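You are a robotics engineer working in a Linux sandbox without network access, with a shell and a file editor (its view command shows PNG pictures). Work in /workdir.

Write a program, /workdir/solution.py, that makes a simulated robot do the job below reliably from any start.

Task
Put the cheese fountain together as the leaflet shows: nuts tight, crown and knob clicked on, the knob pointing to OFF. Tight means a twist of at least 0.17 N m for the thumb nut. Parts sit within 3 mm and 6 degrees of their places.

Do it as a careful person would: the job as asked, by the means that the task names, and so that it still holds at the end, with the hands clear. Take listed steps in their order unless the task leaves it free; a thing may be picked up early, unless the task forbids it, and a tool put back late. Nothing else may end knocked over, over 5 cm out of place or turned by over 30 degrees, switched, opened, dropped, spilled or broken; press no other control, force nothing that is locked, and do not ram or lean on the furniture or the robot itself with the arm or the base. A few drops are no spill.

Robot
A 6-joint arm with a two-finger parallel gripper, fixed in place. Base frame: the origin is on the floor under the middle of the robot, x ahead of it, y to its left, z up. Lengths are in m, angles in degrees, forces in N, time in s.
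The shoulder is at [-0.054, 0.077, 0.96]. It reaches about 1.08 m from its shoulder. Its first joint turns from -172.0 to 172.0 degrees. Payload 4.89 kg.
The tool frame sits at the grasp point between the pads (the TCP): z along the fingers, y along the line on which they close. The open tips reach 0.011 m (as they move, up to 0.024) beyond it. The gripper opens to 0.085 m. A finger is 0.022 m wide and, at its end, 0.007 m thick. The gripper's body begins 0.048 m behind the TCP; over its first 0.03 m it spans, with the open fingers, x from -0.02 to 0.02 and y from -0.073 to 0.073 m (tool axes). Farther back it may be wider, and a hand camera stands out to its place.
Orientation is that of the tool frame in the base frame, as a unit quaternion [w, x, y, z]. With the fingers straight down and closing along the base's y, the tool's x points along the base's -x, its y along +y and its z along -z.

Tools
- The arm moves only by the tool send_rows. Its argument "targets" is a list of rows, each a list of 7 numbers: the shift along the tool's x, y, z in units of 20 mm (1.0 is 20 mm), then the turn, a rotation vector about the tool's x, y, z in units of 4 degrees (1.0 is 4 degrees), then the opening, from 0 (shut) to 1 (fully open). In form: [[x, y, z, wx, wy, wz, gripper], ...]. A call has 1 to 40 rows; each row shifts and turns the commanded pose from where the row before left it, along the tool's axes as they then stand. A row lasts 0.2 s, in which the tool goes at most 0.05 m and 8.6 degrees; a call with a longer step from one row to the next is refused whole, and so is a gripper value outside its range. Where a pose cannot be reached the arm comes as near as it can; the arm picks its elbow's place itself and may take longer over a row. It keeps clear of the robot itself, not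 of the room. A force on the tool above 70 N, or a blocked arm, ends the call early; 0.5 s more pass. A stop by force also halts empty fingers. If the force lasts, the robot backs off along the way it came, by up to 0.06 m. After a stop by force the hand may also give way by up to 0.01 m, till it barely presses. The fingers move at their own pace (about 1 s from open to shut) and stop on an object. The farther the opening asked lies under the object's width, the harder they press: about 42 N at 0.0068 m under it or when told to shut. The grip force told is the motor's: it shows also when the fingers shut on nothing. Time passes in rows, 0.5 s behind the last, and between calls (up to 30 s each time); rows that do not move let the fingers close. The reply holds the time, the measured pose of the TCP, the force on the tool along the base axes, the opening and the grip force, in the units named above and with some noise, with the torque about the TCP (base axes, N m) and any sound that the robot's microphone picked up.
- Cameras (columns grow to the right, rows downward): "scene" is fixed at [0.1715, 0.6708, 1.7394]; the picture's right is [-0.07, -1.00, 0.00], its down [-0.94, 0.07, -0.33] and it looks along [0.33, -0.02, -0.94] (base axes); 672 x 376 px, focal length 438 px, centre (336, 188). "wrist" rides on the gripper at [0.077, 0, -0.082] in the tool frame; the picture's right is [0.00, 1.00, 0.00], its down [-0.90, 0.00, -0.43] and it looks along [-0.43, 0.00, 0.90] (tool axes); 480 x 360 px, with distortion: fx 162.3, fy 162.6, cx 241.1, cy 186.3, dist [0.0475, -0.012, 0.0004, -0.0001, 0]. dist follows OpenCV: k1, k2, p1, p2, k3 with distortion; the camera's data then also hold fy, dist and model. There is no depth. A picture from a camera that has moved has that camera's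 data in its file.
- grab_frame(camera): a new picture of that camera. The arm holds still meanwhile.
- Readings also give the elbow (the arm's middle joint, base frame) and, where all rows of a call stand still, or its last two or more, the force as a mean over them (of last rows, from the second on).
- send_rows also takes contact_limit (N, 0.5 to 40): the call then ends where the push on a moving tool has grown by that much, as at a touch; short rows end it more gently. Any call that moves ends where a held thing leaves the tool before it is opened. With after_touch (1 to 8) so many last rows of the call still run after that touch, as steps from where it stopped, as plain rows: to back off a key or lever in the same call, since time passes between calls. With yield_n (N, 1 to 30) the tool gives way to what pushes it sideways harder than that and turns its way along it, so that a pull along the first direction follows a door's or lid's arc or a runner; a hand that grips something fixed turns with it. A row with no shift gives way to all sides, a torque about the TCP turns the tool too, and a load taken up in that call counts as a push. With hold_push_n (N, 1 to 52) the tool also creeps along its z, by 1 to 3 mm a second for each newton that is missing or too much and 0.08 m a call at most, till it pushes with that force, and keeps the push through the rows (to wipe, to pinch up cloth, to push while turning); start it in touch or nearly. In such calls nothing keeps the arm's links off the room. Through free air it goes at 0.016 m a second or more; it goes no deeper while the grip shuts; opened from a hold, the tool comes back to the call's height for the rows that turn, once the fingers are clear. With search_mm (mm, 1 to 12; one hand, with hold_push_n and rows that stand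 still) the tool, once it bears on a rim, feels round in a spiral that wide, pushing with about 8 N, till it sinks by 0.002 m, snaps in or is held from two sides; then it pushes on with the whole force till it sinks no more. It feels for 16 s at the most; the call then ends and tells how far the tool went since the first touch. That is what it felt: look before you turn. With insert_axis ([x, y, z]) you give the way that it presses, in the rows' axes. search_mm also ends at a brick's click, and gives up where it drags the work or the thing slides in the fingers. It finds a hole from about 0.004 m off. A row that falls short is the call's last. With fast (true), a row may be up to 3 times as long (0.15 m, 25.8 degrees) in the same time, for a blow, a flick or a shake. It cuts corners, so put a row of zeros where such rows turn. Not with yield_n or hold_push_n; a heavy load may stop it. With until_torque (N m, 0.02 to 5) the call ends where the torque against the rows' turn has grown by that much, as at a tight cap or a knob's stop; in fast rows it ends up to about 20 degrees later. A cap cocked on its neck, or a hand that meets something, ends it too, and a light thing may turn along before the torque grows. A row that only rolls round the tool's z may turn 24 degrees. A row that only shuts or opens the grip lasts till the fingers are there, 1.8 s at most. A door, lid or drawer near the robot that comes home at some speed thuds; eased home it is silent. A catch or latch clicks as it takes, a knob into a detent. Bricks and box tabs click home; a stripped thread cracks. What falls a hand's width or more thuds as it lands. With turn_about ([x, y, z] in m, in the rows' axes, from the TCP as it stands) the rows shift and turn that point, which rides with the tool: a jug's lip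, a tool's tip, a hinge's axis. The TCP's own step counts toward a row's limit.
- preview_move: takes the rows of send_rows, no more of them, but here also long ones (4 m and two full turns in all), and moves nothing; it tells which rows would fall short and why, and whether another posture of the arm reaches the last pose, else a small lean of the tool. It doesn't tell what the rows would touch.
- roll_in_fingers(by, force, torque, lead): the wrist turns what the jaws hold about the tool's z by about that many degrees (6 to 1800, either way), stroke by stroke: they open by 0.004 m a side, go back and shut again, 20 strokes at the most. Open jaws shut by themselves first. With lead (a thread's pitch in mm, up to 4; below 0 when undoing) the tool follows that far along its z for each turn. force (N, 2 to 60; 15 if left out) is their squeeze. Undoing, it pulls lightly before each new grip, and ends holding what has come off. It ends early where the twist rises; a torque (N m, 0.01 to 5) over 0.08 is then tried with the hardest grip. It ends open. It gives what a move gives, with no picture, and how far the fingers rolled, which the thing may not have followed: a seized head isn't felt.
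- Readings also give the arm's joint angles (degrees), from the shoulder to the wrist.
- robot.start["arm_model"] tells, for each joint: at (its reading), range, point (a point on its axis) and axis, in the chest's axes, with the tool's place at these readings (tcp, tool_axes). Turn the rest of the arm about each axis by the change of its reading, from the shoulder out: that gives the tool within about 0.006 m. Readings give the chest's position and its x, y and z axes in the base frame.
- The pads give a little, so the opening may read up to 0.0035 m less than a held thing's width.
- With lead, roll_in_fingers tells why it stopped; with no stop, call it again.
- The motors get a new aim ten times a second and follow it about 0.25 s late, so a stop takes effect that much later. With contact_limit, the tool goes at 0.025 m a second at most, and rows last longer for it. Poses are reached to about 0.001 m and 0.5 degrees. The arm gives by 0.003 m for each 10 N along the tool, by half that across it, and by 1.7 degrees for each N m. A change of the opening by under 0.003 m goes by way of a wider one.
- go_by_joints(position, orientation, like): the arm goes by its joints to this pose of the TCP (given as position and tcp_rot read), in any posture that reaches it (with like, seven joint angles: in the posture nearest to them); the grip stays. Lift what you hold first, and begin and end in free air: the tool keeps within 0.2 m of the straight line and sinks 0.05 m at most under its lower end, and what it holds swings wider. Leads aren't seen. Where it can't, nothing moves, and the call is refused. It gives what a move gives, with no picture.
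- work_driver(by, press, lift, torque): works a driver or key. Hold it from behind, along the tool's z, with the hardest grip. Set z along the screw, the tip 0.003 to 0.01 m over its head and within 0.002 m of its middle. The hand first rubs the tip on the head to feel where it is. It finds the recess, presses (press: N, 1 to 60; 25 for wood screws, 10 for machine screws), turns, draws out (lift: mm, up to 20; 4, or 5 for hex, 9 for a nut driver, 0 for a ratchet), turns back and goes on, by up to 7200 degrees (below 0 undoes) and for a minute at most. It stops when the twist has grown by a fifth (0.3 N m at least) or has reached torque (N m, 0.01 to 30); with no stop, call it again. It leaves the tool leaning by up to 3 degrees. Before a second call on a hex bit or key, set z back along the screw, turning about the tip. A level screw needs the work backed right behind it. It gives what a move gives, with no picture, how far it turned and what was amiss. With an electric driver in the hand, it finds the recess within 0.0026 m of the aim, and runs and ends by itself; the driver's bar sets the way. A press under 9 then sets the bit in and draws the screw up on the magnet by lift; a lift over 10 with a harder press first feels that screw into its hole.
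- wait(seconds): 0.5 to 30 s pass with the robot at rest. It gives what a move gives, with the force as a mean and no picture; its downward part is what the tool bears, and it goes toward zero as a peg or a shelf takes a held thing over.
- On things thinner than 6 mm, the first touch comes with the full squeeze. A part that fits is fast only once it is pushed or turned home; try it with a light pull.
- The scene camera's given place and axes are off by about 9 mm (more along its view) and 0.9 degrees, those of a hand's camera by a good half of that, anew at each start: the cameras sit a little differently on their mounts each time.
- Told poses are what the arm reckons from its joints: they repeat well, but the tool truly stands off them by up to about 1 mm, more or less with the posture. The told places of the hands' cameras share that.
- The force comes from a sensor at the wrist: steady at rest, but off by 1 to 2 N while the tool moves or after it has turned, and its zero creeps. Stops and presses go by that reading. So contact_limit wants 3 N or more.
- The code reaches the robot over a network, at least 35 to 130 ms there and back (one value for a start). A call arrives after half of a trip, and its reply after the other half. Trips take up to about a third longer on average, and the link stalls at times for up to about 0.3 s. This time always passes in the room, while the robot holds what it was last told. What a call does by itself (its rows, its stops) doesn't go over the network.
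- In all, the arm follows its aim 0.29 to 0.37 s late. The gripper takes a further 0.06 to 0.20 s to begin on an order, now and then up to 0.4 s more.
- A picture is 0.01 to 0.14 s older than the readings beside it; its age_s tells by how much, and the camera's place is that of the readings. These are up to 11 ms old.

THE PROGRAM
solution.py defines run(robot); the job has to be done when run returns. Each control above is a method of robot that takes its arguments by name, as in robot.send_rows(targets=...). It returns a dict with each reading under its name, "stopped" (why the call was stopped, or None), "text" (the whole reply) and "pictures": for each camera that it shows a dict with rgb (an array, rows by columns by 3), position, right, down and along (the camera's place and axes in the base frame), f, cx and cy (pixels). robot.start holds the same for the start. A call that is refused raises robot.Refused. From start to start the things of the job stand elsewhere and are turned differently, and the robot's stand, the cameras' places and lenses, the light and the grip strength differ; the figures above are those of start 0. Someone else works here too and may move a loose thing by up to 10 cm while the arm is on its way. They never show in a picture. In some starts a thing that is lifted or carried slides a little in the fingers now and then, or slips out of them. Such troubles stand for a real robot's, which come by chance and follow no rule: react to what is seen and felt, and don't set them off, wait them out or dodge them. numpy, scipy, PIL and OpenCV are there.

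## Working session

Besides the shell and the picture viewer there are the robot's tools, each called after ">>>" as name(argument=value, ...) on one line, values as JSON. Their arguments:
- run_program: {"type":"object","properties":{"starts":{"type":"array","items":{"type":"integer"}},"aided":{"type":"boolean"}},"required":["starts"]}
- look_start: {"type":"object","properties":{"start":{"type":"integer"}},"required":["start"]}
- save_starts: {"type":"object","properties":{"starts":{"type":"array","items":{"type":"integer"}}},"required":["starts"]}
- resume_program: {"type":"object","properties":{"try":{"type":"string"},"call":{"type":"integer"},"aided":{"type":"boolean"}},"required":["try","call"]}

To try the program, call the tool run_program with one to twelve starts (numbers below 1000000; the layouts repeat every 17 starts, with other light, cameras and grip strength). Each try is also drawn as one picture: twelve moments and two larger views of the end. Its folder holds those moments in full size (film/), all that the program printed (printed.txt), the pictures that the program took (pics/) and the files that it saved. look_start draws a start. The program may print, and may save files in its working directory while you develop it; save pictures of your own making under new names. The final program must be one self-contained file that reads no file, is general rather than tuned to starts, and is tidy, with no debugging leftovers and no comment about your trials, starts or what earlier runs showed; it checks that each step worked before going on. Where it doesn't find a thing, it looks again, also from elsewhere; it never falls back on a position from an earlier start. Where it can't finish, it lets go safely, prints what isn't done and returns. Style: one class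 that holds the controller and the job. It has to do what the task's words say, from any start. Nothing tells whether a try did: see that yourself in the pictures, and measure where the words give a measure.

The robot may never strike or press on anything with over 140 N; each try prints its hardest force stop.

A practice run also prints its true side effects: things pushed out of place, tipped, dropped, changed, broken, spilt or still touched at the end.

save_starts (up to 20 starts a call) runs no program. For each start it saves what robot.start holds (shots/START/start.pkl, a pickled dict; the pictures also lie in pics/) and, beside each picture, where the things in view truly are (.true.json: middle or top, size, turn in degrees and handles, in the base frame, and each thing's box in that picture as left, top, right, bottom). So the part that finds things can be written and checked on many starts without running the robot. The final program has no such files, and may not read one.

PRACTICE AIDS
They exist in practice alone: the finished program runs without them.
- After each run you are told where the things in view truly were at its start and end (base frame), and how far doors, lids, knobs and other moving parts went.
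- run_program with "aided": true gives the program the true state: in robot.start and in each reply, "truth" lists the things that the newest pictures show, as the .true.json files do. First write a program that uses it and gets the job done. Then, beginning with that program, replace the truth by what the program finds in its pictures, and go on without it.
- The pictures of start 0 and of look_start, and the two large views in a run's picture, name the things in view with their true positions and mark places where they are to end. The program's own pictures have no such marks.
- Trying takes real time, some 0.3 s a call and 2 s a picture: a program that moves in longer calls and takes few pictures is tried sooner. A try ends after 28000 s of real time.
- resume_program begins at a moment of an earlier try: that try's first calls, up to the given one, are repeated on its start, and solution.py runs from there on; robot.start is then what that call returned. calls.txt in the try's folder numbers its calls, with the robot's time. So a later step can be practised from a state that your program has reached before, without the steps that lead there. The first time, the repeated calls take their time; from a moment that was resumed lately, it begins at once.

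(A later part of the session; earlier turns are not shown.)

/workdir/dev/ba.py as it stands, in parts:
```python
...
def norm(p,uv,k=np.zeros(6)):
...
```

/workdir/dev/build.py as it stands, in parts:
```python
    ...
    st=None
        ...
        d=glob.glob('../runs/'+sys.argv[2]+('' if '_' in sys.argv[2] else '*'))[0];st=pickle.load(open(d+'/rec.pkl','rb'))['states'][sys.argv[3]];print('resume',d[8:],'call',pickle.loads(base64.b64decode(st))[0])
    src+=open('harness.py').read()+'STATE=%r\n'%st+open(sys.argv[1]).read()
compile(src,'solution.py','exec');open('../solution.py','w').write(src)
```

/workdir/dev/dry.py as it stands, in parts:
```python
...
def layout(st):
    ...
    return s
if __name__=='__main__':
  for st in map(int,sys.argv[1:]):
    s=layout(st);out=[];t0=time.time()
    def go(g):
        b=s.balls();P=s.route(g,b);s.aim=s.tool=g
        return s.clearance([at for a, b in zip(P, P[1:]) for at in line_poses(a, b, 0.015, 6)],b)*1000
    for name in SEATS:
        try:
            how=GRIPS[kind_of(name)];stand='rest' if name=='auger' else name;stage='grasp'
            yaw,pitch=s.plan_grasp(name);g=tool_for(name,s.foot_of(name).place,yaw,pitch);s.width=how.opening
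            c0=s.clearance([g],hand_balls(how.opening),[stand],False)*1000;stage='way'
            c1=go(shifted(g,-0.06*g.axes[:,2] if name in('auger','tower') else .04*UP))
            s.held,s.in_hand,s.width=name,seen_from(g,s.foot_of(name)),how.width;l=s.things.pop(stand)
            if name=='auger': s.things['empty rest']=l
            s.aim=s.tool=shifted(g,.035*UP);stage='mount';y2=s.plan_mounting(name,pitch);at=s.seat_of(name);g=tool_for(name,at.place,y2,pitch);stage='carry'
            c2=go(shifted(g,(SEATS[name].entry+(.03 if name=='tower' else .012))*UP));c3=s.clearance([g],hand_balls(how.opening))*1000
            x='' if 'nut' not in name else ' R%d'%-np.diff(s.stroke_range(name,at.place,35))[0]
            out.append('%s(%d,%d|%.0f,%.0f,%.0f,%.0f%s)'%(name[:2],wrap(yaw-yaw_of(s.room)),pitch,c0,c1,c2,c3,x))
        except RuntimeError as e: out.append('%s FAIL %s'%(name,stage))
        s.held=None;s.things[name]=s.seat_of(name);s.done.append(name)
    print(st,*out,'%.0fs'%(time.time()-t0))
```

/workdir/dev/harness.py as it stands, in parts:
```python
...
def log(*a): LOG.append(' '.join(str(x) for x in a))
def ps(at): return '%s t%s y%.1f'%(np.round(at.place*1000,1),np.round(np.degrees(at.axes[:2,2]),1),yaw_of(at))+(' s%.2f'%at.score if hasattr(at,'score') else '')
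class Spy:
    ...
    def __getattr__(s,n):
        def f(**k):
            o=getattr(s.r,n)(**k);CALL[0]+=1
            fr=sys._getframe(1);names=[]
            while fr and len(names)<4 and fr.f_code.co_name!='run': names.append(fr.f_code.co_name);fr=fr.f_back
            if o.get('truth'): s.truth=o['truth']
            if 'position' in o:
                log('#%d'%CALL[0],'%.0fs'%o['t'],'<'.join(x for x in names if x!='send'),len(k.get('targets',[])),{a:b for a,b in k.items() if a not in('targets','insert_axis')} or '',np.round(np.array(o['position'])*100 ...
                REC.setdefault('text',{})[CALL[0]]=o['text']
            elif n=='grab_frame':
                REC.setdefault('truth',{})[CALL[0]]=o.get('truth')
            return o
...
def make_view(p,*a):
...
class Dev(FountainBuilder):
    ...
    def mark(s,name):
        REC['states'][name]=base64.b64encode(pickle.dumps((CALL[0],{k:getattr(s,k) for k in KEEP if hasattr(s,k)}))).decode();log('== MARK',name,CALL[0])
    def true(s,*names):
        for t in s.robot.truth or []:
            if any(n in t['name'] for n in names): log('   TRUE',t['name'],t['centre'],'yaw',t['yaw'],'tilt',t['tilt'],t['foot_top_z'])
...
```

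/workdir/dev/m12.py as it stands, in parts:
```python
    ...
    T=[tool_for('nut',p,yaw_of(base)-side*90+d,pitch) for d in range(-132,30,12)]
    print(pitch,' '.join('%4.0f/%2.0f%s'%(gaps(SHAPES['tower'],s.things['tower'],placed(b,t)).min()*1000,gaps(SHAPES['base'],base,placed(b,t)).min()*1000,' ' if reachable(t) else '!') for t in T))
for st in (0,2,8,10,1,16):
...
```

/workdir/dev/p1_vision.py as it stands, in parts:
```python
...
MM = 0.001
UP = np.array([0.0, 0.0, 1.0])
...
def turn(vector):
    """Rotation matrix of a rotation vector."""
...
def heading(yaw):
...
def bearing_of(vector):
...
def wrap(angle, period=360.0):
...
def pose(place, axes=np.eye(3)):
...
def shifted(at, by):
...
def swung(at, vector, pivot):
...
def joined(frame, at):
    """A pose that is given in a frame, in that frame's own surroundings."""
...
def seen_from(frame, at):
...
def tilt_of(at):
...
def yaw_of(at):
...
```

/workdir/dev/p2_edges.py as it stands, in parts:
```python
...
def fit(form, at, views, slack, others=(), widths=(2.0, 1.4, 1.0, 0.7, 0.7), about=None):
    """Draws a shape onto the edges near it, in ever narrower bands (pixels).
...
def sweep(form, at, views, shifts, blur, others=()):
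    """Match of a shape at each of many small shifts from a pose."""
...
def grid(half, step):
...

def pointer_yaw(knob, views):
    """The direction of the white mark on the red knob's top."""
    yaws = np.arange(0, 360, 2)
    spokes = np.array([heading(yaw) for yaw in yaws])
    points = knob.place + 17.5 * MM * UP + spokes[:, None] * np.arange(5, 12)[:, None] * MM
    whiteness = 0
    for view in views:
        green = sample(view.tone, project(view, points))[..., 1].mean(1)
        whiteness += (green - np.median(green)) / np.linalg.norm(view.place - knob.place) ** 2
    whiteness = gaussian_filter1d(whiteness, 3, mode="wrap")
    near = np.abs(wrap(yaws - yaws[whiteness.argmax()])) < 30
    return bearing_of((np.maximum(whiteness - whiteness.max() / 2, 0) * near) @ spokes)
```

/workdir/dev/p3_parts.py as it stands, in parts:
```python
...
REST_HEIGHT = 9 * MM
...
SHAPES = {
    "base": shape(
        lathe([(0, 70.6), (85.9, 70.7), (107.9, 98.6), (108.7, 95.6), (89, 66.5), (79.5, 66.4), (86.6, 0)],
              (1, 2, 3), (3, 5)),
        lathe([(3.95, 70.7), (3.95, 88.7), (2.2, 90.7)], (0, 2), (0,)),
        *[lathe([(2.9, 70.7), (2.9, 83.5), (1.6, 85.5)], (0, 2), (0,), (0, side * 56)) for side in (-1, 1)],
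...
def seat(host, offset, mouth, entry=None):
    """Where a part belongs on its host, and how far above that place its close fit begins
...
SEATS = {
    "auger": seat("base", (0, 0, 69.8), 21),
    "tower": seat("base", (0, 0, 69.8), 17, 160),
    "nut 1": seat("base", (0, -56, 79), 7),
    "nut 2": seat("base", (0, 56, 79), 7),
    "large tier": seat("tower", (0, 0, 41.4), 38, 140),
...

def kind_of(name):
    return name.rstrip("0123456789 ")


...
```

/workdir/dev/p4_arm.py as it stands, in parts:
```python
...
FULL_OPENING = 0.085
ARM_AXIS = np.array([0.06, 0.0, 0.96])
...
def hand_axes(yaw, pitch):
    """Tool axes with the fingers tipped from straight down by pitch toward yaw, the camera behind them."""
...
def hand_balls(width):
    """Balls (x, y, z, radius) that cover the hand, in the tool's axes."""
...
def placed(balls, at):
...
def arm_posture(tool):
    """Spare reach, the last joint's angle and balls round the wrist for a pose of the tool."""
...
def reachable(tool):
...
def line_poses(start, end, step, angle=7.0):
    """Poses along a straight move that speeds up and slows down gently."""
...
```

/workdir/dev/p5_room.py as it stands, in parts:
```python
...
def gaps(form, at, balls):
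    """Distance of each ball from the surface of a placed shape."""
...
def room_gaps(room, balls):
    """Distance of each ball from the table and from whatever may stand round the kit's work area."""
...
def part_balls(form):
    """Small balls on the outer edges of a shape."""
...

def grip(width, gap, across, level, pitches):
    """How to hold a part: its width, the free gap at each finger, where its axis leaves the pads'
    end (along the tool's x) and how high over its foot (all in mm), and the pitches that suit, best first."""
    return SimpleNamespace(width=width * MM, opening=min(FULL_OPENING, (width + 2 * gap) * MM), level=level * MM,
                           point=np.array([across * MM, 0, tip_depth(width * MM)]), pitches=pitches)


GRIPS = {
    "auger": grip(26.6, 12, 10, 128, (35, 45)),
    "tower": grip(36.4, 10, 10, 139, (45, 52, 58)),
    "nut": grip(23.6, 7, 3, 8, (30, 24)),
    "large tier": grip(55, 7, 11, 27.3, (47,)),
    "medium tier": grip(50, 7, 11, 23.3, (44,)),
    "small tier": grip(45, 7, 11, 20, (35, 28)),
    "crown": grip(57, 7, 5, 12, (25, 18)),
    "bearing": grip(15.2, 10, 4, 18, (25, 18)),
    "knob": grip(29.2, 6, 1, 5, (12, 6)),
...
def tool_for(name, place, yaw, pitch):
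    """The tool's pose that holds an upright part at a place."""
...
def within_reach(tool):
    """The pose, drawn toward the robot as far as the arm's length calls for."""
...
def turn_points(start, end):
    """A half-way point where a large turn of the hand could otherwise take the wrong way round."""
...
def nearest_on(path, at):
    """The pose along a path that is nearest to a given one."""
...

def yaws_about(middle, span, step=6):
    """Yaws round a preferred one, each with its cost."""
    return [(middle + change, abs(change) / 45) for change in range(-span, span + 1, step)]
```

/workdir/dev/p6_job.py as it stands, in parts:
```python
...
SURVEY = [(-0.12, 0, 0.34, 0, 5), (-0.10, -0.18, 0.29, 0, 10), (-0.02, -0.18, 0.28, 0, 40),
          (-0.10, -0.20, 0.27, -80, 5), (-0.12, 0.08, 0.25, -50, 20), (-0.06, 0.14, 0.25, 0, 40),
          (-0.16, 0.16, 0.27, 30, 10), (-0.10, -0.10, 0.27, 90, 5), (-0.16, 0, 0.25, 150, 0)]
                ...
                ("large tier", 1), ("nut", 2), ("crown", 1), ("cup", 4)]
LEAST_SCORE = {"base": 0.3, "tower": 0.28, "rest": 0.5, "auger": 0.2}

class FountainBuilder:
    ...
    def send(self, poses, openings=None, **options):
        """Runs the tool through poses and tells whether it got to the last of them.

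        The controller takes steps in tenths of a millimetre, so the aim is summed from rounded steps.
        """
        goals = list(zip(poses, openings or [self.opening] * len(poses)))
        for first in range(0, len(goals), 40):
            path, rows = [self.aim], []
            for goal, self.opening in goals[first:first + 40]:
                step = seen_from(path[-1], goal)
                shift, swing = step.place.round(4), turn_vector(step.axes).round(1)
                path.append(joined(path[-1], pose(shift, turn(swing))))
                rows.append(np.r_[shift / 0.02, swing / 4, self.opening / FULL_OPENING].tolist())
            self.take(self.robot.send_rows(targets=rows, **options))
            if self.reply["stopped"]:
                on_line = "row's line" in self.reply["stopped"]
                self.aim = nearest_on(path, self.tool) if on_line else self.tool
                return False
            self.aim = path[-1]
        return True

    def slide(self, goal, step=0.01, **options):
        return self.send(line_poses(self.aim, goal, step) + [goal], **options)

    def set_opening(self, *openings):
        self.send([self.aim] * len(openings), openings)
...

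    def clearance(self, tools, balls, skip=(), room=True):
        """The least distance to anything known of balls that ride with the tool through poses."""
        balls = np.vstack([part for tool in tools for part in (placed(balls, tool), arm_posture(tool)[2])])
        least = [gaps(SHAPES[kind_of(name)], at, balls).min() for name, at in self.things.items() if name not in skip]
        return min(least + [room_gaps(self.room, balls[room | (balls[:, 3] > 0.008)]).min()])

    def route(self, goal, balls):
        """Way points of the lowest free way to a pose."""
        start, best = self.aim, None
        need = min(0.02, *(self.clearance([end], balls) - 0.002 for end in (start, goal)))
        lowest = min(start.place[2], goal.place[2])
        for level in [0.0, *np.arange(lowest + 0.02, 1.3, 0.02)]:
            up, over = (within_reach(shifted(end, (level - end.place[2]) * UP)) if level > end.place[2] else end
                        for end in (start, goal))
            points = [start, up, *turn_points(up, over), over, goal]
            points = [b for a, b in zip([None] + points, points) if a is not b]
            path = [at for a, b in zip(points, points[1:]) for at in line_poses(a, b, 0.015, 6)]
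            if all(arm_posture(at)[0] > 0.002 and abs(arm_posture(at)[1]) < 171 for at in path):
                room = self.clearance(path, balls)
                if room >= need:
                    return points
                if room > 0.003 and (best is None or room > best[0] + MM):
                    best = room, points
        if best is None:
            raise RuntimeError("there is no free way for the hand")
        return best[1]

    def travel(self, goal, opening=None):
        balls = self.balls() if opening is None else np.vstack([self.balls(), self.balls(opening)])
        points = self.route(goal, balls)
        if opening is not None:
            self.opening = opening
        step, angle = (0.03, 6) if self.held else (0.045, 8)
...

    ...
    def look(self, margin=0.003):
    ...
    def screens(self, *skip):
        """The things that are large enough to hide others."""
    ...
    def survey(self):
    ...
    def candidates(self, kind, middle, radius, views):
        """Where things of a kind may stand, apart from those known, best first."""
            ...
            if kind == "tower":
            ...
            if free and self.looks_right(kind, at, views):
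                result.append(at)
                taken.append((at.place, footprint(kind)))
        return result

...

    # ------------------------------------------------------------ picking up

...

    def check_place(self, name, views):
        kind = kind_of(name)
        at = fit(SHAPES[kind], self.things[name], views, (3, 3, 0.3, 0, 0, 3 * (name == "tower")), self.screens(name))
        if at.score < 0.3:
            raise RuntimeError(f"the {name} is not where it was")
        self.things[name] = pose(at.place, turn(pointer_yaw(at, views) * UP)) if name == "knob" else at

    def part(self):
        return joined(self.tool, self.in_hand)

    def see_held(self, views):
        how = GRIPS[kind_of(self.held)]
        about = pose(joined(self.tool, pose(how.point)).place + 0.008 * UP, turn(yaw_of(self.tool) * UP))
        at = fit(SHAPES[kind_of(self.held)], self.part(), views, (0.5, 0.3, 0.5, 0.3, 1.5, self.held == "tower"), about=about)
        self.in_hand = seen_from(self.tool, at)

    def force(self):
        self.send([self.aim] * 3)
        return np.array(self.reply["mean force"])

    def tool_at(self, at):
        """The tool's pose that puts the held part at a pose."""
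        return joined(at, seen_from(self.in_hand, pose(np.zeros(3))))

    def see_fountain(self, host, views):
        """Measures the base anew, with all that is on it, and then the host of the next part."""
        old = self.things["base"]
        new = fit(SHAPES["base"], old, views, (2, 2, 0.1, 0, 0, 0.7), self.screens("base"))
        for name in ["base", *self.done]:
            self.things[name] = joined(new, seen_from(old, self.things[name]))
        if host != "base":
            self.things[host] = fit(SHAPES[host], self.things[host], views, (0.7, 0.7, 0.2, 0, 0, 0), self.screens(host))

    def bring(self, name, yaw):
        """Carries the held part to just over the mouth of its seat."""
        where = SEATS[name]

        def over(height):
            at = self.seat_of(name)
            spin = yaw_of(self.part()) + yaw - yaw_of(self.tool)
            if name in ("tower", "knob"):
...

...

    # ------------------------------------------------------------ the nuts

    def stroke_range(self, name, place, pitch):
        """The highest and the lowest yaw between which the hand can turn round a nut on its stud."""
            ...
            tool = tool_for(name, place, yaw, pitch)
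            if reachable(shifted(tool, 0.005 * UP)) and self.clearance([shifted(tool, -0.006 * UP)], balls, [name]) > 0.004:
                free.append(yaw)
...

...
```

```bash
cd /workdir/dev && python3 - <<'E'
s=open('p6_job.py').read()
a=s.index("    # ------------------------------------------------------------ picking up")
b=s.index("    # ------------------------------------------------------------ the nuts")
new='''    def check_place(self, name, views):
        """Measures a loose part anew from close by."""
        kind = kind_of(name)
        at = fit(SHAPES[kind], self.things[name], views, (3, 3, 0.3, 0, 0, 3 * (name == "tower")), self.screens(name))
        if at.score < 0.3:
            raise RuntimeError(f"the {name} is not where it was")
        self.things[name] = at

    def find_again(self, name, near):
        """Looks for a part round the place where it was last, then all over the table."""
        name = stand_of(name)
        self.things.pop(name, None)
        near = np.array([*near[:2], self.room.place[2]])
        for radius, count in ((0.14, 3), (0.45, 7)):
            poses = [joined(self.room, pose(place, hand_axes(yaw, pitch))) for *place, yaw, pitch in SURVEY[:7]]
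            poses.sort(key=lambda at: np.linalg.norm(at.place + 0.2 * at.axes[:, 2] - near))
            views = []
            for at in poses[:count]:
                self.travel(at, FULL_OPENING)
                views.append(self.look())
            found = self.candidates(kind_of(name), near, radius, views)
            if found:
                self.things[name] = found[0]
                return
        raise RuntimeError(f"the {name} is nowhere to be seen")

    def see_held(self, view):
        """Measures how the part sits in the fingers, and whether it has slid in them."""
        form, first = SHAPES[kind_of(self.held)], self.part()
        pads = joined(self.tool, pose(GRIPS[kind_of(self.held)].point)).place + 0.008 * UP
        about = pose(pads, turn(yaw_of(self.tool) * UP))
        best = fit(form, first, [view], (0.5, 0.3, 0.5, 0.3, 1.5, self.held == "tower"), about=about)
        shifts, guesses = grid(0.012, 0.0015)[:, [0, 2, 1]] @ about.axes.T, []
        for angle in range(-16, 17, 4):
            at = swung(first, angle * about.axes[:, 1], pads)
            scores = sweep(form, at, [view], shifts, 1.0)
            guesses.append((scores.max(), shifted(at, shifts[scores.argmax()])))
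        guesses.sort(key=lambda guess: -guess[0])
        slid = max((fit(form, at, [view], (2, 0.3, 2, 0.3, 3, self.held == "tower"), about=about) for _, at in guesses[:3]),
                   key=lambda at: at.score)
        self.in_hand = seen_from(self.tool, slid if slid.score > best.score + 0.08 else best)

    def see_fountain(self, host, views):
        """Measures the base anew, with all that is on it, and then the host of the next part."""
        old = self.things["base"]
        new = fit(SHAPES["base"], old, views, (2, 2, 0.1, 0, 0, 0.7), self.screens("base"))
        for name in ["base", *self.done]:
            self.things[name] = joined(new, seen_from(old, self.things[name]))
        if host != "base":
            self.things[host] = fit(SHAPES[host], self.things[host], views, (0.7, 0.7, 0.2, 0, 0, 0), self.screens(host))

    # ------------------------------------------------------------ picking up

    def foot_of(self, name):
        return shifted(self.things["rest"], REST_HEIGHT * UP) if name == "auger" else self.things[name]

    def seat_of(self, name):
        return joined(self.things[SEATS[name].host], pose(SEATS[name].offset))

    def part(self):
        return joined(self.tool, self.in_hand)

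    def tool_at(self, at):
        """The tool's pose that puts the held part at a pose."""
        return joined(at, seen_from(self.in_hand, pose(np.zeros(3))))

    def holds(self, name, at, rise):
        """The merit of each hold (yaw against the part, pitch) that has room at a pose of the part and over it."""
        how, merits = GRIPS[kind_of(name)], {}
        balls = np.vstack([hand_balls(how.opening), hand_balls(how.width)])
        for rank, pitch in enumerate(how.pitches):
            for yaw in range(0, 360, 6):
                tool = tool_for(name, at.place, yaw_of(at) + yaw, pitch)
                tools = [shifted(tool, up * UP) for up in np.linspace(0, rise, 4)]
                if reachable(tools[0]) and reachable(tools[-1]):
                    room = self.clearance(tools, balls, (name, stand_of(name)), room=False) / MM
                    aside = abs(wrap(yaw_of(tool) - bearing_of(at.place - ARM_AXIS)))
                    if room > 2:
                        merits[yaw, pitch] = min(room - 8, 0) + min(room - 20, 0) / 6 - aside / 60 - rank
        return merits

    def plan_grasp(self, name):
        """The best hold, and by how much the part has to be turned on the table before it can go to its seat."""
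        at = self.foot_of(name)
        here = self.holds(name, at, GRIPS[kind_of(name)].rise)
        plans = [(merit, hold, 0) for hold, merit in here.items()]
        if name in PERIODS:
            there = self.holds(name, self.seat_of(name), SEATS[name].entry + APPROACH)

            def onward(spin):
                return [(merit + there[turned, pitch], (yaw, pitch), 0) for (yaw, pitch), merit in here.items()
                        for turned in range((yaw - spin) % PERIODS[name], 360, PERIODS[name]) if (turned, pitch) in there]

            plans, balls = onward(0), part_balls(SHAPES[name])
            for spin in range(-120, 121, 12):
                after = onward(spin)
                if after and self.clearance([pose(at.place + 0.008 * UP, turn(spin * UP) @ at.axes)], balls, [name], False, False) > 0.005:
                    plans += [(merit + here[(yaw + spin) % 360, pitch] + max(after)[0] - 1, (yaw, pitch), spin)
                              for (yaw, pitch), merit in here.items() if ((yaw + spin) % 360, pitch) in here]
        if not plans:
            raise RuntimeError(f"the hand has no room at the {name}")
        return max(plans)[1:]

    def fetch(self, name):
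        """Picks a part up in a hold that also suits its seat."""
        for _ in range(3):
            hold, spin = self.plan_grasp(name)
            stood = self.pick(name, yaw_of(self.foot_of(name)) + hold[0], hold[1])
            if not spin:
                return
            self.put_down(pose(stood.place, turn(spin * UP) @ stood.axes))
        raise RuntimeError(f"no hold on the {name} suits its seat")

    def pick(self, name, yaw, pitch):
        """Grips and lifts a part; returns where it stood."""
        how, stand = GRIPS[kind_of(name)], stand_of(name)

        def grasp():
            return tool_for(name, self.foot_of(name).place, yaw, pitch)

        self.travel(shifted(grasp(), how.rise * UP), how.opening)
        views = [self.look()]
        self.check_place(stand, views)
        if not self.slide(grasp(), contact_limit=4):
            raise RuntimeError(f"the hand met something near the {name}")
        views.append(self.look())
        self.check_place(stand, views[1:])
        self.check_place(stand, views)
        if name == "knob":
            self.things[name] = with_pointer(self.things[name], views)
        if np.linalg.norm(grasp().place - self.tool.place) > 1.2 * MM:
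            self.slide(shifted(self.aim, grasp().place - self.tool.place))
        self.set_opening(how.width + 0.004, 0)
        if abs(self.width - how.width) > 0.004:
            raise RuntimeError(f"the fingers missed the {name}")
        stood = self.foot_of(name)
        self.held, self.in_hand = name, seen_from(self.tool, stood)
        self.in_hand.place[1] = 0
        left = self.things.pop(stand)
        if name == "auger":
            self.things["empty rest"] = left
        self.slide(shifted(self.aim, 0.035 * UP))
        self.see_held(self.look())
        return stood

    def put_down(self, at):
        self.travel(self.tool_at(shifted(at, 0.035 * UP)))
        self.see_held(self.look())
        self.slide(self.tool_at(shifted(at, 0.008 * UP)), contact_limit=5)
        self.sink(0.012)
        self.let_go()

    def let_go(self):
        """Opens the fingers and lifts the hand off the part."""
        name, at, how = self.held, self.part(), GRIPS[kind_of(self.held)]
        self.held, self.things[name] = None, pose(at.place, turn(yaw_of(at) * UP))
        self.send([self.tool] * 2, [0, how.opening])
        self.slide(shifted(self.aim, how.rise * UP))

    # ------------------------------------------------------------ fitting

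    def plan_mounting(self, name):
        """The held part's yaw against its seat."""
        at, lead = self.seat_of(name), yaw_of(self.tool) - yaw_of(self.part())
        if name in PERIODS:
            return min(range(0, 360, PERIODS[name]),
                       key=lambda spin: abs(wrap(yaw_of(at) + spin + lead - bearing_of(at.place - ARM_AXIS))))
        merits = self.holds(name, at, SEATS[name].entry + APPROACH)
        if not merits:
            raise RuntimeError(f"the hand has no room at the seat of the {name}")
        if kind_of(name) == "nut":
            return np.mean(self.stroke_range(name, at.place, 180 - tilt_of(self.tool))) - yaw_of(at) - lead
        return max(merits, key=lambda hold: merits[hold] - abs(hold[1] + tilt_of(self.tool) - 180))[0] - lead

    def bring(self, name):
        """Carries the held part to just over the mouth of its seat."""
        where, spin = SEATS[name], turn(self.plan_mounting(name) * UP)

        def over(height):
            return self.tool_at(joined(self.seat_of(name), pose(height * UP, spin)))

        self.travel(over(where.entry + APPROACH))
        views = []
        for height in (where.mouth + 0.005, where.mouth + 0.003):
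            views.append(self.look())
            self.see_fountain(where.host, views)
            self.see_held(views[-1])
            if where.entry > where.mouth and len(views) == 1:
                self.slide(over(where.entry + 0.005))
            self.slide(over(height), contact_limit=5)
        self.centre_on(self.seat_of(name).place)

    def centre_on(self, place):
        for _ in range(2):
            miss = (place - self.part().place) * [1, 1, 0]
            if np.abs(miss).max() < 0.6 * MM:
                break
            self.send([shifted(self.aim, 0.8 * miss * (np.abs(miss) > 0.6 * MM))])

    def sink(self, depth, limit=4, step=0.002):
        count = int(np.ceil(depth / step))
        return self.send([shifted(self.aim, -depth * (k + 1) / count * UP) for k in range(count)], contact_limit=limit)

    def height_over_seat(self):
        return self.part().place[2] - self.seat_of(self.held).place[2]

    def insert(self, name, depth):
        """Lowers the held part to within a depth of its seat, feeling round for the way in where it catches."""
        rings = [radius * MM * heading(yaw) for radius, step in ((0, 360), (1, 90), (2, 45)) for yaw in range(0, 360, step)]
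        for offset in rings:
            self.centre_on(self.seat_of(name).place + offset)
            for _ in range(4):
                before = self.height_over_seat()
                self.sink(max(before, 0) + 0.006, 6)
                if self.height_over_seat() < depth:
                    return
                if before - self.height_over_seat() < 0.5 * MM:
                    break
                self.send([self.tool])
            self.send([shifted(self.tool, 0.002 * UP)])
        raise RuntimeError(f"the {name} does not go onto its seat")

    def press_home(self, name):
        """Presses the held part down, ever harder, until it clicks."""
        clicks = self.clicks
        self.insert(name, SEATS[name].mouth / 2)
        for force in (12, 22, 32, 40):
            if self.clicks > clicks:
                return
            self.send([self.tool])
            self.sink(0.02, force, 0.001)
        if self.clicks == clicks:
            raise RuntimeError(f"the {name} does not click on")

    def check_seated(self, name):
        view = self.look()
        self.see_fountain(SEATS[name].host, [view])
        at = fit(SHAPES[kind_of(name)], self.things[name], [view], (2, 2, 2, 2, 2, 2 * (name == "tower")), self.screens(name))
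        return at

'''
s=s[:a]+new+s[b:]
s=s.replace('''    def clearance(self, tools, balls, skip=(), room=True):
        """The least distance to anything known of balls that ride with the tool through poses."""
        balls = np.vstack([part for tool in tools for part in (placed(balls, tool), arm_posture(tool)[2])])
''','''    def clearance(self, tools, balls, skip=(), room=True, wrist=True):
        """The least distance to anything known of balls that ride with the tool through poses."""
        balls = np.vstack([placed(balls, tool) for tool in tools] + [arm_posture(tool)[2] for tool in tools if wrist])
''')
s=s.replace('''                self.aim = nearest_on(path, self.tool) if on_line else self.tool
                return False
            self.aim = path[-1]
        return True
''','''                self.aim = nearest_on(path, self.tool) if on_line else self.tool
            else:
                self.aim = path[-1]
            if self.held and self.width < GRIPS[kind_of(self.held)].width / 2:
                raise RuntimeError(f"the {self.held} slipped out of the fingers")
            if self.reply["stopped"]:
                return False
        return True
''')
s=s.replace('''                result.append(at)
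''','''                result.append(with_pointer(at, views) if kind == "knob" else at)
''')
s=s.replace('''LEAST_SCORE =''','''APPROACH = 0.015
LEAST_SCORE =''')
open('p6_job.py','w').write(s)

s=open('p2_edges.py').read()
s=s.replace('''def pointer_yaw(knob, views):
    """The direction of the white mark on the red knob's top."""''','''def with_pointer(knob, views):
    """The red knob's pose with its x along the white mark on its top."""''')
s=s.replace('''    return bearing_of((np.maximum(whiteness - whiteness.max() / 2, 0) * near) @ spokes)''','''    return pose(knob.place, turn(bearing_of((np.maximum(whiteness - whiteness.max() / 2, 0) * near) @ spokes) * UP))''')
open('p2_edges.py','w').write(s)

s=open('p3_parts.py').read()
s=s.replace('''def kind_of(name):''','''PERIODS = {"tower": 180, "knob": 360}


def stand_of(name):
    """The thing that a part is found as: the auger stands on its rest."""
    return "rest" if name == "auger" else name


def kind_of(name):''').replace('''}


PERIODS''','''}
PERIODS''').replace('17, 160)','17, 178)')
open('p3_parts.py','w').write(s)

s=open('p5_room.py').read()
s=s.replace('def grip(width, gap, across, level, pitches):','def grip(width, gap, across, level, pitches, rise=40):')
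s=s.replace('pitches=pitches)','pitches=pitches, rise=rise * MM)')
s=s.replace('128, (35, 45))','128, (35, 45), 68)').replace('(45, 52, 58))','(45, 52, 58), 50)').replace('grip(15.2, 10, 4, 18, (25, 18))','grip(15.2, 6, 3, 22, (22, 15))').replace('27.3, (47,))','27.3, (47, 42))').replace('23.3, (44,))','23.3, (44, 38))')
s=s[:s.index('\n\ndef yaws_about')]
open('p5_room.py','w').write(s)
s=open('dry.py').read()
s=s[:s.index("if __name__")]+'''if __name__=='__main__':
  for st in map(int,sys.argv[1:]):
    s=layout(st);out=[];t0=time.time()
    def go(g):
        b=s.balls();P=s.route(g,b);s.aim=s.tool=g
        return s.clearance([at for a, b in zip(P, P[1:]) for at in line_poses(a, b, 0.015, 6)],b)*1000
    for name in SEATS:
        try:
          while 1:
            how=GRIPS[kind_of(name)];stand=stand_of(name);stage='grasp'
            (yaw,pitch),spin=s.plan_grasp(name);stood=s.foot_of(name);yaw+=yaw_of(stood);g=tool_for(name,stood.place,yaw,pitch);s.width=how.opening
            c0=s.clearance([g],hand_balls(how.opening),[stand],False)*1000;stage='way'
            c1=go(shifted(g,how.rise*UP))
            s.held,s.in_hand,s.width=name,seen_from(g,stood),how.width;l=s.things.pop(stand)
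            if name=='auger': s.things['empty rest']=l
            s.aim=s.tool=shifted(g,.035*UP)
            if not spin: break
            stage='spin';at=pose(stood.place,turn(spin*UP)@stood.axes);c2=go(s.tool_at(shifted(at,.035*UP)));s.held=None;s.things[name]=at;out.append('SPIN%d(%d,%d|%.0f,%.0f)'%(spin,wrap(yaw-yaw_of(s.room)),pitch,c0,c2))
          stage='mount';sp=s.plan_mounting(name);at=s.seat_of(name);g=s.tool_at(joined(at,pose([0,0,0],turn(sp*UP))));stage='carry'
          c2=go(shifted(g,(SEATS[name].entry+APPROACH)*UP));c3=s.clearance([g],hand_balls(how.opening))*1000
          x='' if 'nut' not in name else ' R%d'%-np.diff(s.stroke_range(name,at.place,35))[0]
          if min(c0,c1,c2,c3)<7.5 or x or name in PERIODS: out.append('%s(%d>%d,%d|%.0f,%.0f,%.0f,%.0f%s)'%(name[:2],wrap(yaw-yaw_of(s.room)),wrap(yaw_of(g)-yaw_of(s.room)),pitch,c0,c1,c2,c3,x))
        except RuntimeError as e: out.append('%s FAIL %s'%(name,stage))
        s.held=None;s.things[name]=s.seat_of(name);s.done.append(name)
    print(st,*out,'%.0fs'%(time.time()-t0))
'''
open('dry.py','w').write(s)
E
export OMP_NUM_THREADS=1 OPENBLAS_NUM_THREADS=1; (python3 dry.py 0 1 2 3 4 5 6 7 8 > /tmp/a.txt 2>&1 &  python3 dry.py 9 10 11 12 13 14 15 16 > /tmp/b.txt 2>&1; wait); cat /tmp/a.txt /tmp/b.txt
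```

```text
Traceback (most recent call last):
  File "/workdir/dev/dry.py", line 25, in <module>
    (yaw,pitch),spin=s.plan_grasp(name);stood=s.foot_of(name);yaw+=yaw_of(stood);g=tool_for(name,stood.place,yaw,pitch);s.width=how.opening
                     ~~~~~~~~~~~~^^^^^^
  File "/workdir/dev/p6_job.py", line 271, in plan_grasp
    if after and self.clearance([pose(at.place + 0.008 * UP, turn(spin * UP) @ at.axes)], balls, [name], False, False) > 0.005:
                 ~~~~~~~~~~~~~~^^^^^^^^^^^^^^^^^^^^^^^^^^^^^^^^^^^^^^^^^^^^^^^^^^^^^^^^^^^^^^^^^^^^^^^^^^^^^^^^^^^^^^^
  File "/workdir/dev/p6_job.py", line 80, in clearance
    return min(least + [room_gaps(self.room, balls[room | (balls[:, 3] > 0.008)]).min()])
                        ~~~~~~~~~~~~~~~~~~~~~~~~~~~~~~~~~~~~~~~~~~~~~~~~~~~~~~~~~~~~~^^
ValueError: zero-size array to reduction operation minimum which has no identity
Traceback (most recent call last):
  File "/workdir/dev/dry.py", line 25, in <module>
    (yaw,pitch),spin=s.plan_grasp(name);stood=s.foot_of(name);yaw+=yaw_of(stood);g=tool_for(name,stood.place,yaw,pitch);s.width=how.opening
                     ~~~~~~~~~~~~^^^^^^
  File "/workdir/dev/p6_job.py", line 271, in plan_grasp
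    if after and self.clearance([pose(at.place + 0.008 * UP, turn(spin * UP) @ at.axes)], balls, [name], False, False) > 0.005:
                 ~~~~~~~~~~~~~~^^^^^^^^^^^^^^^^^^^^^^^^^^^^^^^^^^^^^^^^^^^^^^^^^^^^^^^^^^^^^^^^^^^^^^^^^^^^^^^^^^^^^^^
  File "/workdir/dev/p6_job.py", line 80, in clearance
    return min(least + [room_gaps(self.room, balls[room | (balls[:, 3] > 0.008)]).min()])
                        ~~~~~~~~~~~~~~~~~~~~~~~~~~~~~~~~~~~~~~~~~~~~~~~~~~~~~~~~~~~~~^^
ValueError: zero-size array to reduction operation minimum which has no identity
```

```bash
cd /workdir/dev && python3 - <<'E'
s=open('p6_job.py').read()
a=s.index("    def clearance(");b=s.index("    def route(")
s=s[:a]+'''    def gap(self, balls, skip=()):
        """The least distance of balls from the things that are known."""
        return min(gaps(SHAPES[kind_of(name)], at, balls).min() for name, at in self.things.items() if name not in skip)

    def clearance(self, tools, balls, skip=(), room=True):
        """The least distance to anything of the wrist and of balls that ride with the tool through poses."""
        balls = np.vstack([part for tool in tools for part in (placed(balls, tool), arm_posture(tool)[2])])
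        return min(self.gap(balls, skip), room_gaps(self.room, balls[room | (balls[:, 3] > 0.008)]).min())

'''+s[b:]
s=s.replace("self.clearance([pose(at.place + 0.008 * UP, turn(spin * UP) @ at.axes)], balls, [name], False, False) > 0.005","self.gap(placed(balls, swung(at, spin * UP, at.place)), [name]) > 0.006")
s=s.replace("self.put_down(pose(stood.place, turn(spin * UP) @ stood.axes))","self.put_down(swung(stood, spin * UP, stood.place))")
open('p6_job.py','w').write(s)
E
cat > D <<'E'
#!/bin/bash
cd /workdir/dev; export OMP_NUM_THREADS=1 OPENBLAS_NUM_THREADS=1; (python3 dry.py 0 1 2 3 4 5 6 7 8 > /tmp/a.txt 2>&1 &  python3 dry.py 9 10 11 12 13 14 15 16 > /tmp/b.txt 2>&1; wait); cat /tmp/a.txt /tmp/b.txt | cut -c1-330
E
chmod +x D; ./D
```

```text
0 to(3>0,45|101,20,16,15) nu(4>70,30|32,26,15,12 R96) nu(5>-49,30|51,9,12,9 R57) be(-13>18,22|20,22,15,4) kn(-40>18,12|19,21,12,9) 32s
1 to(48>-18,45|80,22,16,15) nu(-1>82,30|48,26,15,12 R117) nu(12>-64,30|50,13,13,12 R81) be(-6>12,22|22,22,15,4) SPIN72(-7,12|20,22) kn(-1>18,12|22,24,12,9) 35s
2 to(-48>54,45|67,21,16,15) nu(-59>64,30|23,25,15,12 R90) nu(1>-46,30|22,13,11,8 R54) be(-2>12,22|44,22,15,4) kn(29>0,12|75,21,13,10) 32s
3 to(-22>78,45|86,23,4,15) nu(-36>70,30|24,21,15,12 R96) nu(22>-49,30|54,13,11,9 R57) be(6>18,22|49,22,15,4) kn(53>-5,12|20,21,12,9) 30s
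4 to(6>12,45|106,20,16,15) nu(29>70,30|24,26,14,12 R96) nu(8>-49,30|28,13,12,9 R57) be(13>18,22|29,22,15,4) kn(23>6,12|42,23,12,9) 33s
5 to(-6>60,45|107,23,5,15) nu(9>90,30|54,26,15,13 R141) nu(28>-76,30|25,13,15,12 R102) be(-4>12,22|38,22,15,4) kn(4>0,12|38,20,13,10) 40s
6 to(-10>24,45|92,20,16,15) nu(28>67,30|33,26,15,12 R93) nu(13>-46,30|41,13,10,8 R54) be(5>18,22|74,22,15,4) kn(-110>18,12|39,22,12,9) 38s
7 to(-36>30,45|80,21,16,15) nu(32>70,30|24,20,15,12 R96) nu(-66>-49,30|19,13,12,9 R57) be(6>18,22|51,22,15,4) kn(-62>18,12|16,24,12,9) 38s
8 to(-20>54,45|86,22,16,15) nu(38>60,30|20,26,13,12 R78) nu(5>-48,30|43,13,12,9 R57) be(2>5,22|32,22,15,4) kn(-80>12,12|71,20,12,9) 31s
9 to(-4>30,45|89,21,16,15) nu(24>82,30|28,26,13,12 R117) nu(7>-64,30|54,13,14,12 R81) be(-10>12,22|21,22,15,4) kn(-37>18,12|29,21,12,9) 37s
10 to(-40>60,45|60,22,16,15) nu(51>67,30|22,16,15,12 R93) nu(-28>-45,30|20,13,11,8 R48) be(22>18,22|52,22,15,4) kn(124>0,12|22,21,13,10) 30s
11 to(38>-18,45|83,21,16,15) nu(13>70,30|32,26,15,12 R96) nu(16>-58,30|27,13,13,12 R72) be(-9>11,22|29,22,15,4) kn(-174>12,12|69,21,12,9) 32s
12 to(7>-6,45|105,21,16,15) nu(-12>82,30|20,26,15,12 R117) nu(-19>-66,30|20,13,15,12 R87) be(-5>12,22|44,22,15,4) kn(-79>12,12|18,21,10,9) 38s
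13 to(16>-18,45|104,21,16,15) nu(15>82,30|42,26,15,12 R117) nu(3>-64,30|32,13,15,12 R81) be(-28>11,22|19,22,15,4) kn(1>12,12|75,21,12,9) 35s
14 to(-31>60,45|45,20,15,15) nu(22>90,30|21,26,15,13 R135) nu(46>-62,30|29,9,14,12 R81) be(2>18,22|30,22,15,4) kn(-105>18,12|70,21,11,9) 39s
15 to(8>12,45|93,20,16,15) nu(10>82,30|54,26,15,12 R117) nu(-1>-64,30|45,13,15,12 R81) be(2>12,22|63,22,15,4) kn(-1>18,12|31,20,12,9) 38s
16 to(-11>54,45|87,20,16,15) nu(9>90,30|22,26,15,13 R144) nu(16>-84,30|54,13,15,12 R105) sm(32>18,35|28,22,3,11) be(31>17,22|20,22,15,4) kn(151>-12,12|27,20,12,9) 42s
```

```bash
cd /workdir/dev && python3 - <<'E'
s=open('p6_job.py').read()
a=s.index("    def gap(");b=s.index("    def travel(")
s=s[:a]+'''    def gaps(self, balls, skip=()):
        """The distance of each ball from the things that are known."""
        return np.min([gaps(SHAPES[kind_of(name)], at, balls) for name, at in self.things.items() if name not in skip], 0)

    def clearance(self, tools, balls, skip=(), room=True):
        """For each pose, the least distance to anything of the wrist and of balls that ride with the tool."""
        balls = np.vstack([part for tool in tools for part in (placed(balls, tool), arm_posture(tool)[2])])
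        walls = np.where(room | (balls[:, 3] > 0.008), room_gaps(self.room, balls), 1.0)
        return np.minimum(self.gaps(balls, skip), walls).reshape(len(tools), -1).min(1)

    def route(self, goal, balls):
        """Way points of the lowest free way to a pose."""
        start, best = self.aim, None
        at_ends = self.clearance([start, goal], balls) - 0.002
        for level in [0.0, *np.arange(min(start.place[2], goal.place[2]) + 0.02, 1.3, 0.02)]:
            up, over = (within_reach(shifted(end, (level - end.place[2]) * UP)) if level > end.place[2] else end
                        for end in (start, goal))
            points = [start, up, *turn_points(up, over), over, goal]
            points = [b for a, b in zip([None] + points, points) if a is not b]
            path = [at for a, b in zip(points, points[1:]) for at in line_poses(a, b, 0.015, 6)]
            if all(spare > 0.002 and abs(roll) < 171 for spare, roll, _ in map(arm_posture, path)):
                away = np.array([[np.linalg.norm((at.place - end.place)[:2]) for end in (start, goal)] for at in path])
                need, room = np.minimum((at_ends + 0.1 * away).min(1), 0.02), self.clearance(path, balls)
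                lack = (need - room).max()
                if lack <= 0:
                    return points
                if np.all(room > np.minimum(need, 0.003)) and (best is None or lack < best[0] - MM):
                    best = lack, points
        if best is None:
            raise RuntimeError("there is no free way for the hand")
        return best[1]

'''+s[b:]
s=s.replace("self.gap(placed(balls, swung(at, spin * UP, at.place)), [name]) > 0.006","self.gaps(placed(balls, swung(at, spin * UP, at.place)), [name]).min() > 0.006")
s=s.replace("room=False) / MM","room=False).min() / MM").replace("balls, [name]) > 0.004","balls, [name])[0] > 0.004")
open('p6_job.py','w').write(s)
s=open('dry.py').read().replace(")*1000",").min()*1000");open('dry.py','w').write(s)
s=open('harness.py').read()
s=s.replace("                REC.setdefault('text',{})[CALL[0]]=o['text']\n","""                REC.setdefault('text',{})[CALL[0]]=o['text']
""")
s=s.replace("    def true(s,*names):","""    def tell(s,name):
        s.true({'large tier':'large','medium tier':'medium','small tier':'small'}.get(name,kind_of(name)),'fountain base')
    def true(s,*names):""")
open('harness.py','w').write(s)
E
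cat > x6.py <<'E'
def experiment(s):
    s.survey()
    for n,a in s.things.items(): log(n,ps(a))
    s.mark('survey')
    for name in SEATS:
        for attempt in range(3):
            near=s.things.get(stand_of(name),s.room).place
            try:
                if stand_of(name) not in s.things or attempt: s.find_again(name,near)
                s.fetch(name);s.tell(name);s.mark(name+' held')
                s.bring(name);s.tell(name);s.mark(name+' over')
                try:
                    if name in('crown','knob'): s.press_home(name)
                    else: s.insert(name,0.0045 if 'nut' not in name else 0.003)
                except RuntimeError as e: log('ERROR',e);print(e)
                log('SEATED',name,np.round((s.part().place-s.seat_of(name).place)*1000,1));s.see_held(s.look())
                s.let_go();at=s.check_seated(name);s.tell(name);log('CHECK',name,np.round((at.place-s.seat_of(name).place)*1000,1),ps(at))
                s.done.append(name);s.mark(name);break
            except RuntimeError as e:
                log('ERROR',e,s.reply['text'][-300:]);print(e);s.robot.wait(seconds=1);s.look();s.tell(name)
                make_view(s.robot.grab_frame(camera='scene')['pictures']['scene']);s.tell(name);s.mark(name+' error%d'%attempt)
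                s.held=None;s.set_opening(GRIPS[kind_of(name)].opening);s.slide(within_reach(shifted(s.aim,0.04*UP)))
E
OMP_NUM_THREADS=1 python3 dry.py 3 16; python3 build.py x6.py
```

```text
3 to(-22>78,45|86,23,6,15) nu(-36>70,30|24,21,15,12 R96) nu(22>-49,30|54,13,12,9 R57) be(6>18,22|49,22,15,4) kn(53>-5,12|20,21,13,9) 28s
16 to(-11>54,45|87,20,16,15) nu(9>90,30|22,26,15,13 R144) nu(16>-84,30|54,13,15,12 R105) sm(32>18,35|28,22,5,11) be(31>17,22|20,22,15,4) kn(151>-12,12|27,20,13,9) 33s
```

>>> run_program(starts=[1,2,3,14], aided=true)

```text
start 1: the program ran to its end; ended at 489 s after 249 calls; force stops 0; side effects: none; picture: runs/015_start1/film.png
truly, at the start (base frame, m): fountain base middle [0.465, 0.67, 0.789], turned -45.0 degrees; auger middle [0.676, 0.517, 0.839], turned -76.0 degrees; fountain tower middle [0.747, 0.656, 0.824], turned 21.0 degrees; large fountain tier middle [0.361, 0.852, 0.758], turned -133.0 degrees; medium fountain tier middle [0.199, 0.75, 0.756], turned -63.0 degrees; small fountain tier middle [0.275, 0.631, 0.755], turned -50.0 degrees; auger bearing middle [0.607, 0.434, 0.757], turned 99.0 degrees; thumb nut middle [0.513, 0.396, 0.751], turned -112.0 degrees; thumb nut middle [0.383, 0.481, 0.751], turned -3.0 degrees; fountain crown middle [0.545, 0.508, 0.753], turned -41.0 degrees; heat knob middle [0.339, 0.561, 0.749], turned -136.0 degrees
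truly, at the end (base frame, m): fountain base middle [0.465, 0.67, 0.789], turned -45.0 degrees; fountain tower middle [0.483, 0.687, 0.894], turned -45.0 degrees; large fountain tier middle [0.483, 0.687, 0.869], turned -125.0 degrees; medium fountain tier middle [0.483, 0.687, 0.909], turned -87.0 degrees; small fountain tier middle [0.483, 0.687, 0.944], turned -66.0 degrees; auger bearing middle [0.482, 0.687, 0.99], turned -142.0 degrees; thumb nut middle [0.443, 0.727, 0.83], turned -176.0 degrees; fountain crown middle [0.483, 0.687, 0.981], turned -33.0 degrees; heat knob middle [0.389, 0.594, 0.789], turned -53.0 degrees; auger rest middle [0.676, 0.517, 0.754], turned -76.0 degrees; hot dip cup middle [0.6, 0.31, 0.774], turned 5.0 degrees; mild dip cup middle [0.665, 0.367, 0.774], turned 105.0 degrees; mild dip cup middle [0.723, 0.436, 0.774], turned 55.0 degrees; fountain leaflet middle [0.616, 0.943, 0.873], turned -46.0 degrees; hot dip cup middle [0.79, 0.497, 0.774], turned -45.0 degrees
truly, parts that move: mini oven timer dial turns from 0 (shut) to 270 (open) degrees: 0 at the start, 0 to 0 on the way, 0 at the end; mini oven temperature dial turns from 0 (shut) to 270 (open) degrees: 0 at the start, 0 to 0 on the way, 0 at the end
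the crown does not click on
the knob does not click on

start 2: the program ran to its end; ended at 509 s after 251 calls; force stops 0; side effects: none; picture: runs/015_start2/film.png
truly, at the start (base frame, m): fountain base middle [0.471, 0.757, 0.789], turned -43.0 degrees; auger middle [0.636, 0.573, 0.839], turned -40.0 degrees; fountain tower middle [0.752, 0.69, 0.824], turned -145.0 degrees; large fountain tier middle [0.365, 0.956, 0.758], turned -39.0 degrees; medium fountain tier middle [0.212, 0.817, 0.756], turned -51.0 degrees; small fountain tier middle [0.28, 0.711, 0.755], turned -45.0 degrees; auger bearing middle [0.561, 0.538, 0.757], turned 129.0 degrees; thumb nut middle [0.613, 0.483, 0.751], turned 42.0 degrees; thumb nut middle [0.506, 0.505, 0.751], turned 162.0 degrees; fountain crown middle [0.589, 0.634, 0.753], turned 134.0 degrees; heat knob middle [0.443, 0.493, 0.749], turned -14.0 degrees
truly, at the end (base frame, m): fountain base middle [0.474, 0.759, 0.789], turned -44.0 degrees; fountain tower middle [0.491, 0.775, 0.894], turned 136.0 degrees; large fountain tier middle [0.491, 0.775, 0.868], turned -16.0 degrees; medium fountain tier middle [0.491, 0.775, 0.908], turned -40.0 degrees; small fountain tier middle [0.491, 0.775, 0.944], turned -65.0 degrees; auger bearing middle [0.491, 0.776, 0.987], turned 136.0 degrees; thumb nut middle [0.442, 0.829, 0.824], turned 35.0 degrees; thumb nut middle [0.531, 0.738, 0.83], turned -137.0 degrees; fountain crown middle [0.448, 0.581, 0.765], turned -22.0 degrees; heat knob middle [0.4, 0.681, 0.789], turned -42.0 degrees; auger rest middle [0.636, 0.573, 0.754], turned -40.0 degrees; hot dip cup middle [0.6, 0.38, 0.774], turned 5.0 degrees; mild dip cup middle [0.665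, 0.438, 0.774], turned 105.0 degrees; mild dip cup middle [0.723, 0.507, 0.774], turned 55.0 degrees; fountain leaflet middle [0.621, 0.996, 0.873], turned -44.0 degrees; hot dip cup middle [0.79, 0.568, 0.774], turned -45.0 degrees
the medium tier is not where it was
the crown does not click on
the hand was stopped on its way (stopped in row 13: the held thing left the tool; the commanded pose is now the measured one)
the knob does not click on

start 3: the program ran to its end; ended at 572 s after 292 calls; force stops 0; side effects: fountain crown on the floor; picture: runs/015_start3/film.png
truly, at the start (base frame, m): fountain base middle [0.465, 0.741, 0.789], turned -45.0 degrees; auger middle [0.648, 0.671, 0.839], turned -71.0 degrees; fountain tower middle [0.783, 0.756, 0.824], turned -145.0 degrees; large fountain tier middle [0.369, 0.939, 0.758], turned -45.0 degrees; medium fountain tier middle [0.224, 0.852, 0.756], turned -65.0 degrees; small fountain tier middle [0.285, 0.701, 0.755], turned -46.0 degrees; auger bearing middle [0.476, 0.523, 0.757], turned 81.0 degrees; thumb nut middle [0.622, 0.498, 0.751], turned 57.0 degrees; thumb nut middle [0.335, 0.582, 0.751], turned -83.0 degrees; fountain crown middle [0.59, 0.601, 0.753], turned -48.0 degrees; heat knob middle [0.556, 0.489, 0.749], turned 14.0 degrees
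truly, at the end (base frame, m): fountain base middle [0.465, 0.741, 0.789], turned -45.0 degrees; auger middle [0.482, 0.758, 0.9], turned -50.0 degrees; fountain tower middle [0.481, 0.759, 0.894], turned -45.0 degrees; large fountain tier middle [0.481, 0.759, 0.869], turned -36.0 degrees; medium fountain tier middle [0.481, 0.759, 0.908], turned -80.0 degrees; small fountain tier middle [0.481, 0.759, 0.944], turned -56.0 degrees; auger bearing middle [0.412, 0.482, 0.753], turned 160.0 degrees; thumb nut middle [0.522, 0.719, 0.83], turned -39.0 degrees; fountain crown middle [0.252, 0.088, 0.025], turned -128.0 degrees; heat knob middle [0.389, 0.665, 0.789], turned -43.0 degrees; auger rest middle [0.648, 0.671, 0.754], turned -71.0 degrees; hot dip cup middle [0.599, 0.381, 0.774], turned 5.0 degrees; fountain leaflet middle [0.608, 0.959, 0.873], turned -46.0 degrees; mild dip cup middle [0.665, 0.438, 0.774], turned 105.0 degrees; mild dip cup middle [0.723, 0.507, 0.774], turned 55.0 degrees; hot dip cup middle [0.79, 0.568, 0.774], turned -45.0 degrees
the crown slipped out of the fingers
the crown is nowhere to be seen
the crown is nowhere to be seen
the bearing is not where it was
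the bearing is nowhere to be seen
the bearing is nowhere to be seen
the knob does not click on

start 14: the program ran to its end; ended at 482 s after 236 calls; force stops 0; side effects: none; picture: runs/015_start14/film.png
truly, at the start (base frame, m): fountain base middle [0.373, 0.7, 0.789], turned -45.0 degrees; auger middle [0.485, 0.497, 0.839], turned -10.0 degrees; fountain tower middle [0.529, 0.641, 0.824], turned 44.0 degrees; large fountain tier middle [0.244, 0.907, 0.758], turned -45.0 degrees; medium fountain tier middle [0.143, 0.804, 0.756], turned -45.0 degrees; small fountain tier middle [0.173, 0.652, 0.755], turned -36.0 degrees; auger bearing middle [0.433, 0.399, 0.757], turned -133.0 degrees; thumb nut middle [0.265, 0.565, 0.751], turned 109.0 degrees; thumb nut middle [0.079, 0.727, 0.751], turned 79.0 degrees; fountain crown middle [0.296, 0.468, 0.753], turned -64.0 degrees; heat knob middle [0.37, 0.431, 0.749], turned -168.0 degrees
truly, at the end (base frame, m): fountain base middle [0.377, 0.703, 0.789], turned -46.0 degrees; auger middle [0.394, 0.72, 0.9], turned 45.0 degrees; fountain tower middle [0.395, 0.72, 0.894], turned 135.0 degrees; large fountain tier middle [0.395, 0.719, 0.869], turned -72.0 degrees; medium fountain tier middle [0.395, 0.72, 0.909], turned -58.0 degrees; small fountain tier middle [0.395, 0.72, 0.944], turned -45.0 degrees; thumb nut middle [0.433, 0.68, 0.83], turned 170.0 degrees; thumb nut middle [0.377, 0.655, 0.821], turned -156.0 degrees; heat knob middle [0.3, 0.628, 0.789], turned -50.0 degrees; auger rest middle [0.485, 0.497, 0.754], turned -10.0 degrees; mild dip cup middle [0.559, 0.403, 0.774], turned 105.0 degrees; mild dip cup middle [0.617, 0.472, 0.774], turned 55.0 degrees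; fountain leaflet middle [0.591, 0.895, 0.873], turned -53.0 degrees; hot dip cup middle [0.684, 0.533, 0.774], turned -45.0 degrees
the crown does not click on
the hand met something near the bearing
the bearing is not where it was
the bearing is not where it was
the knob does not click on
```

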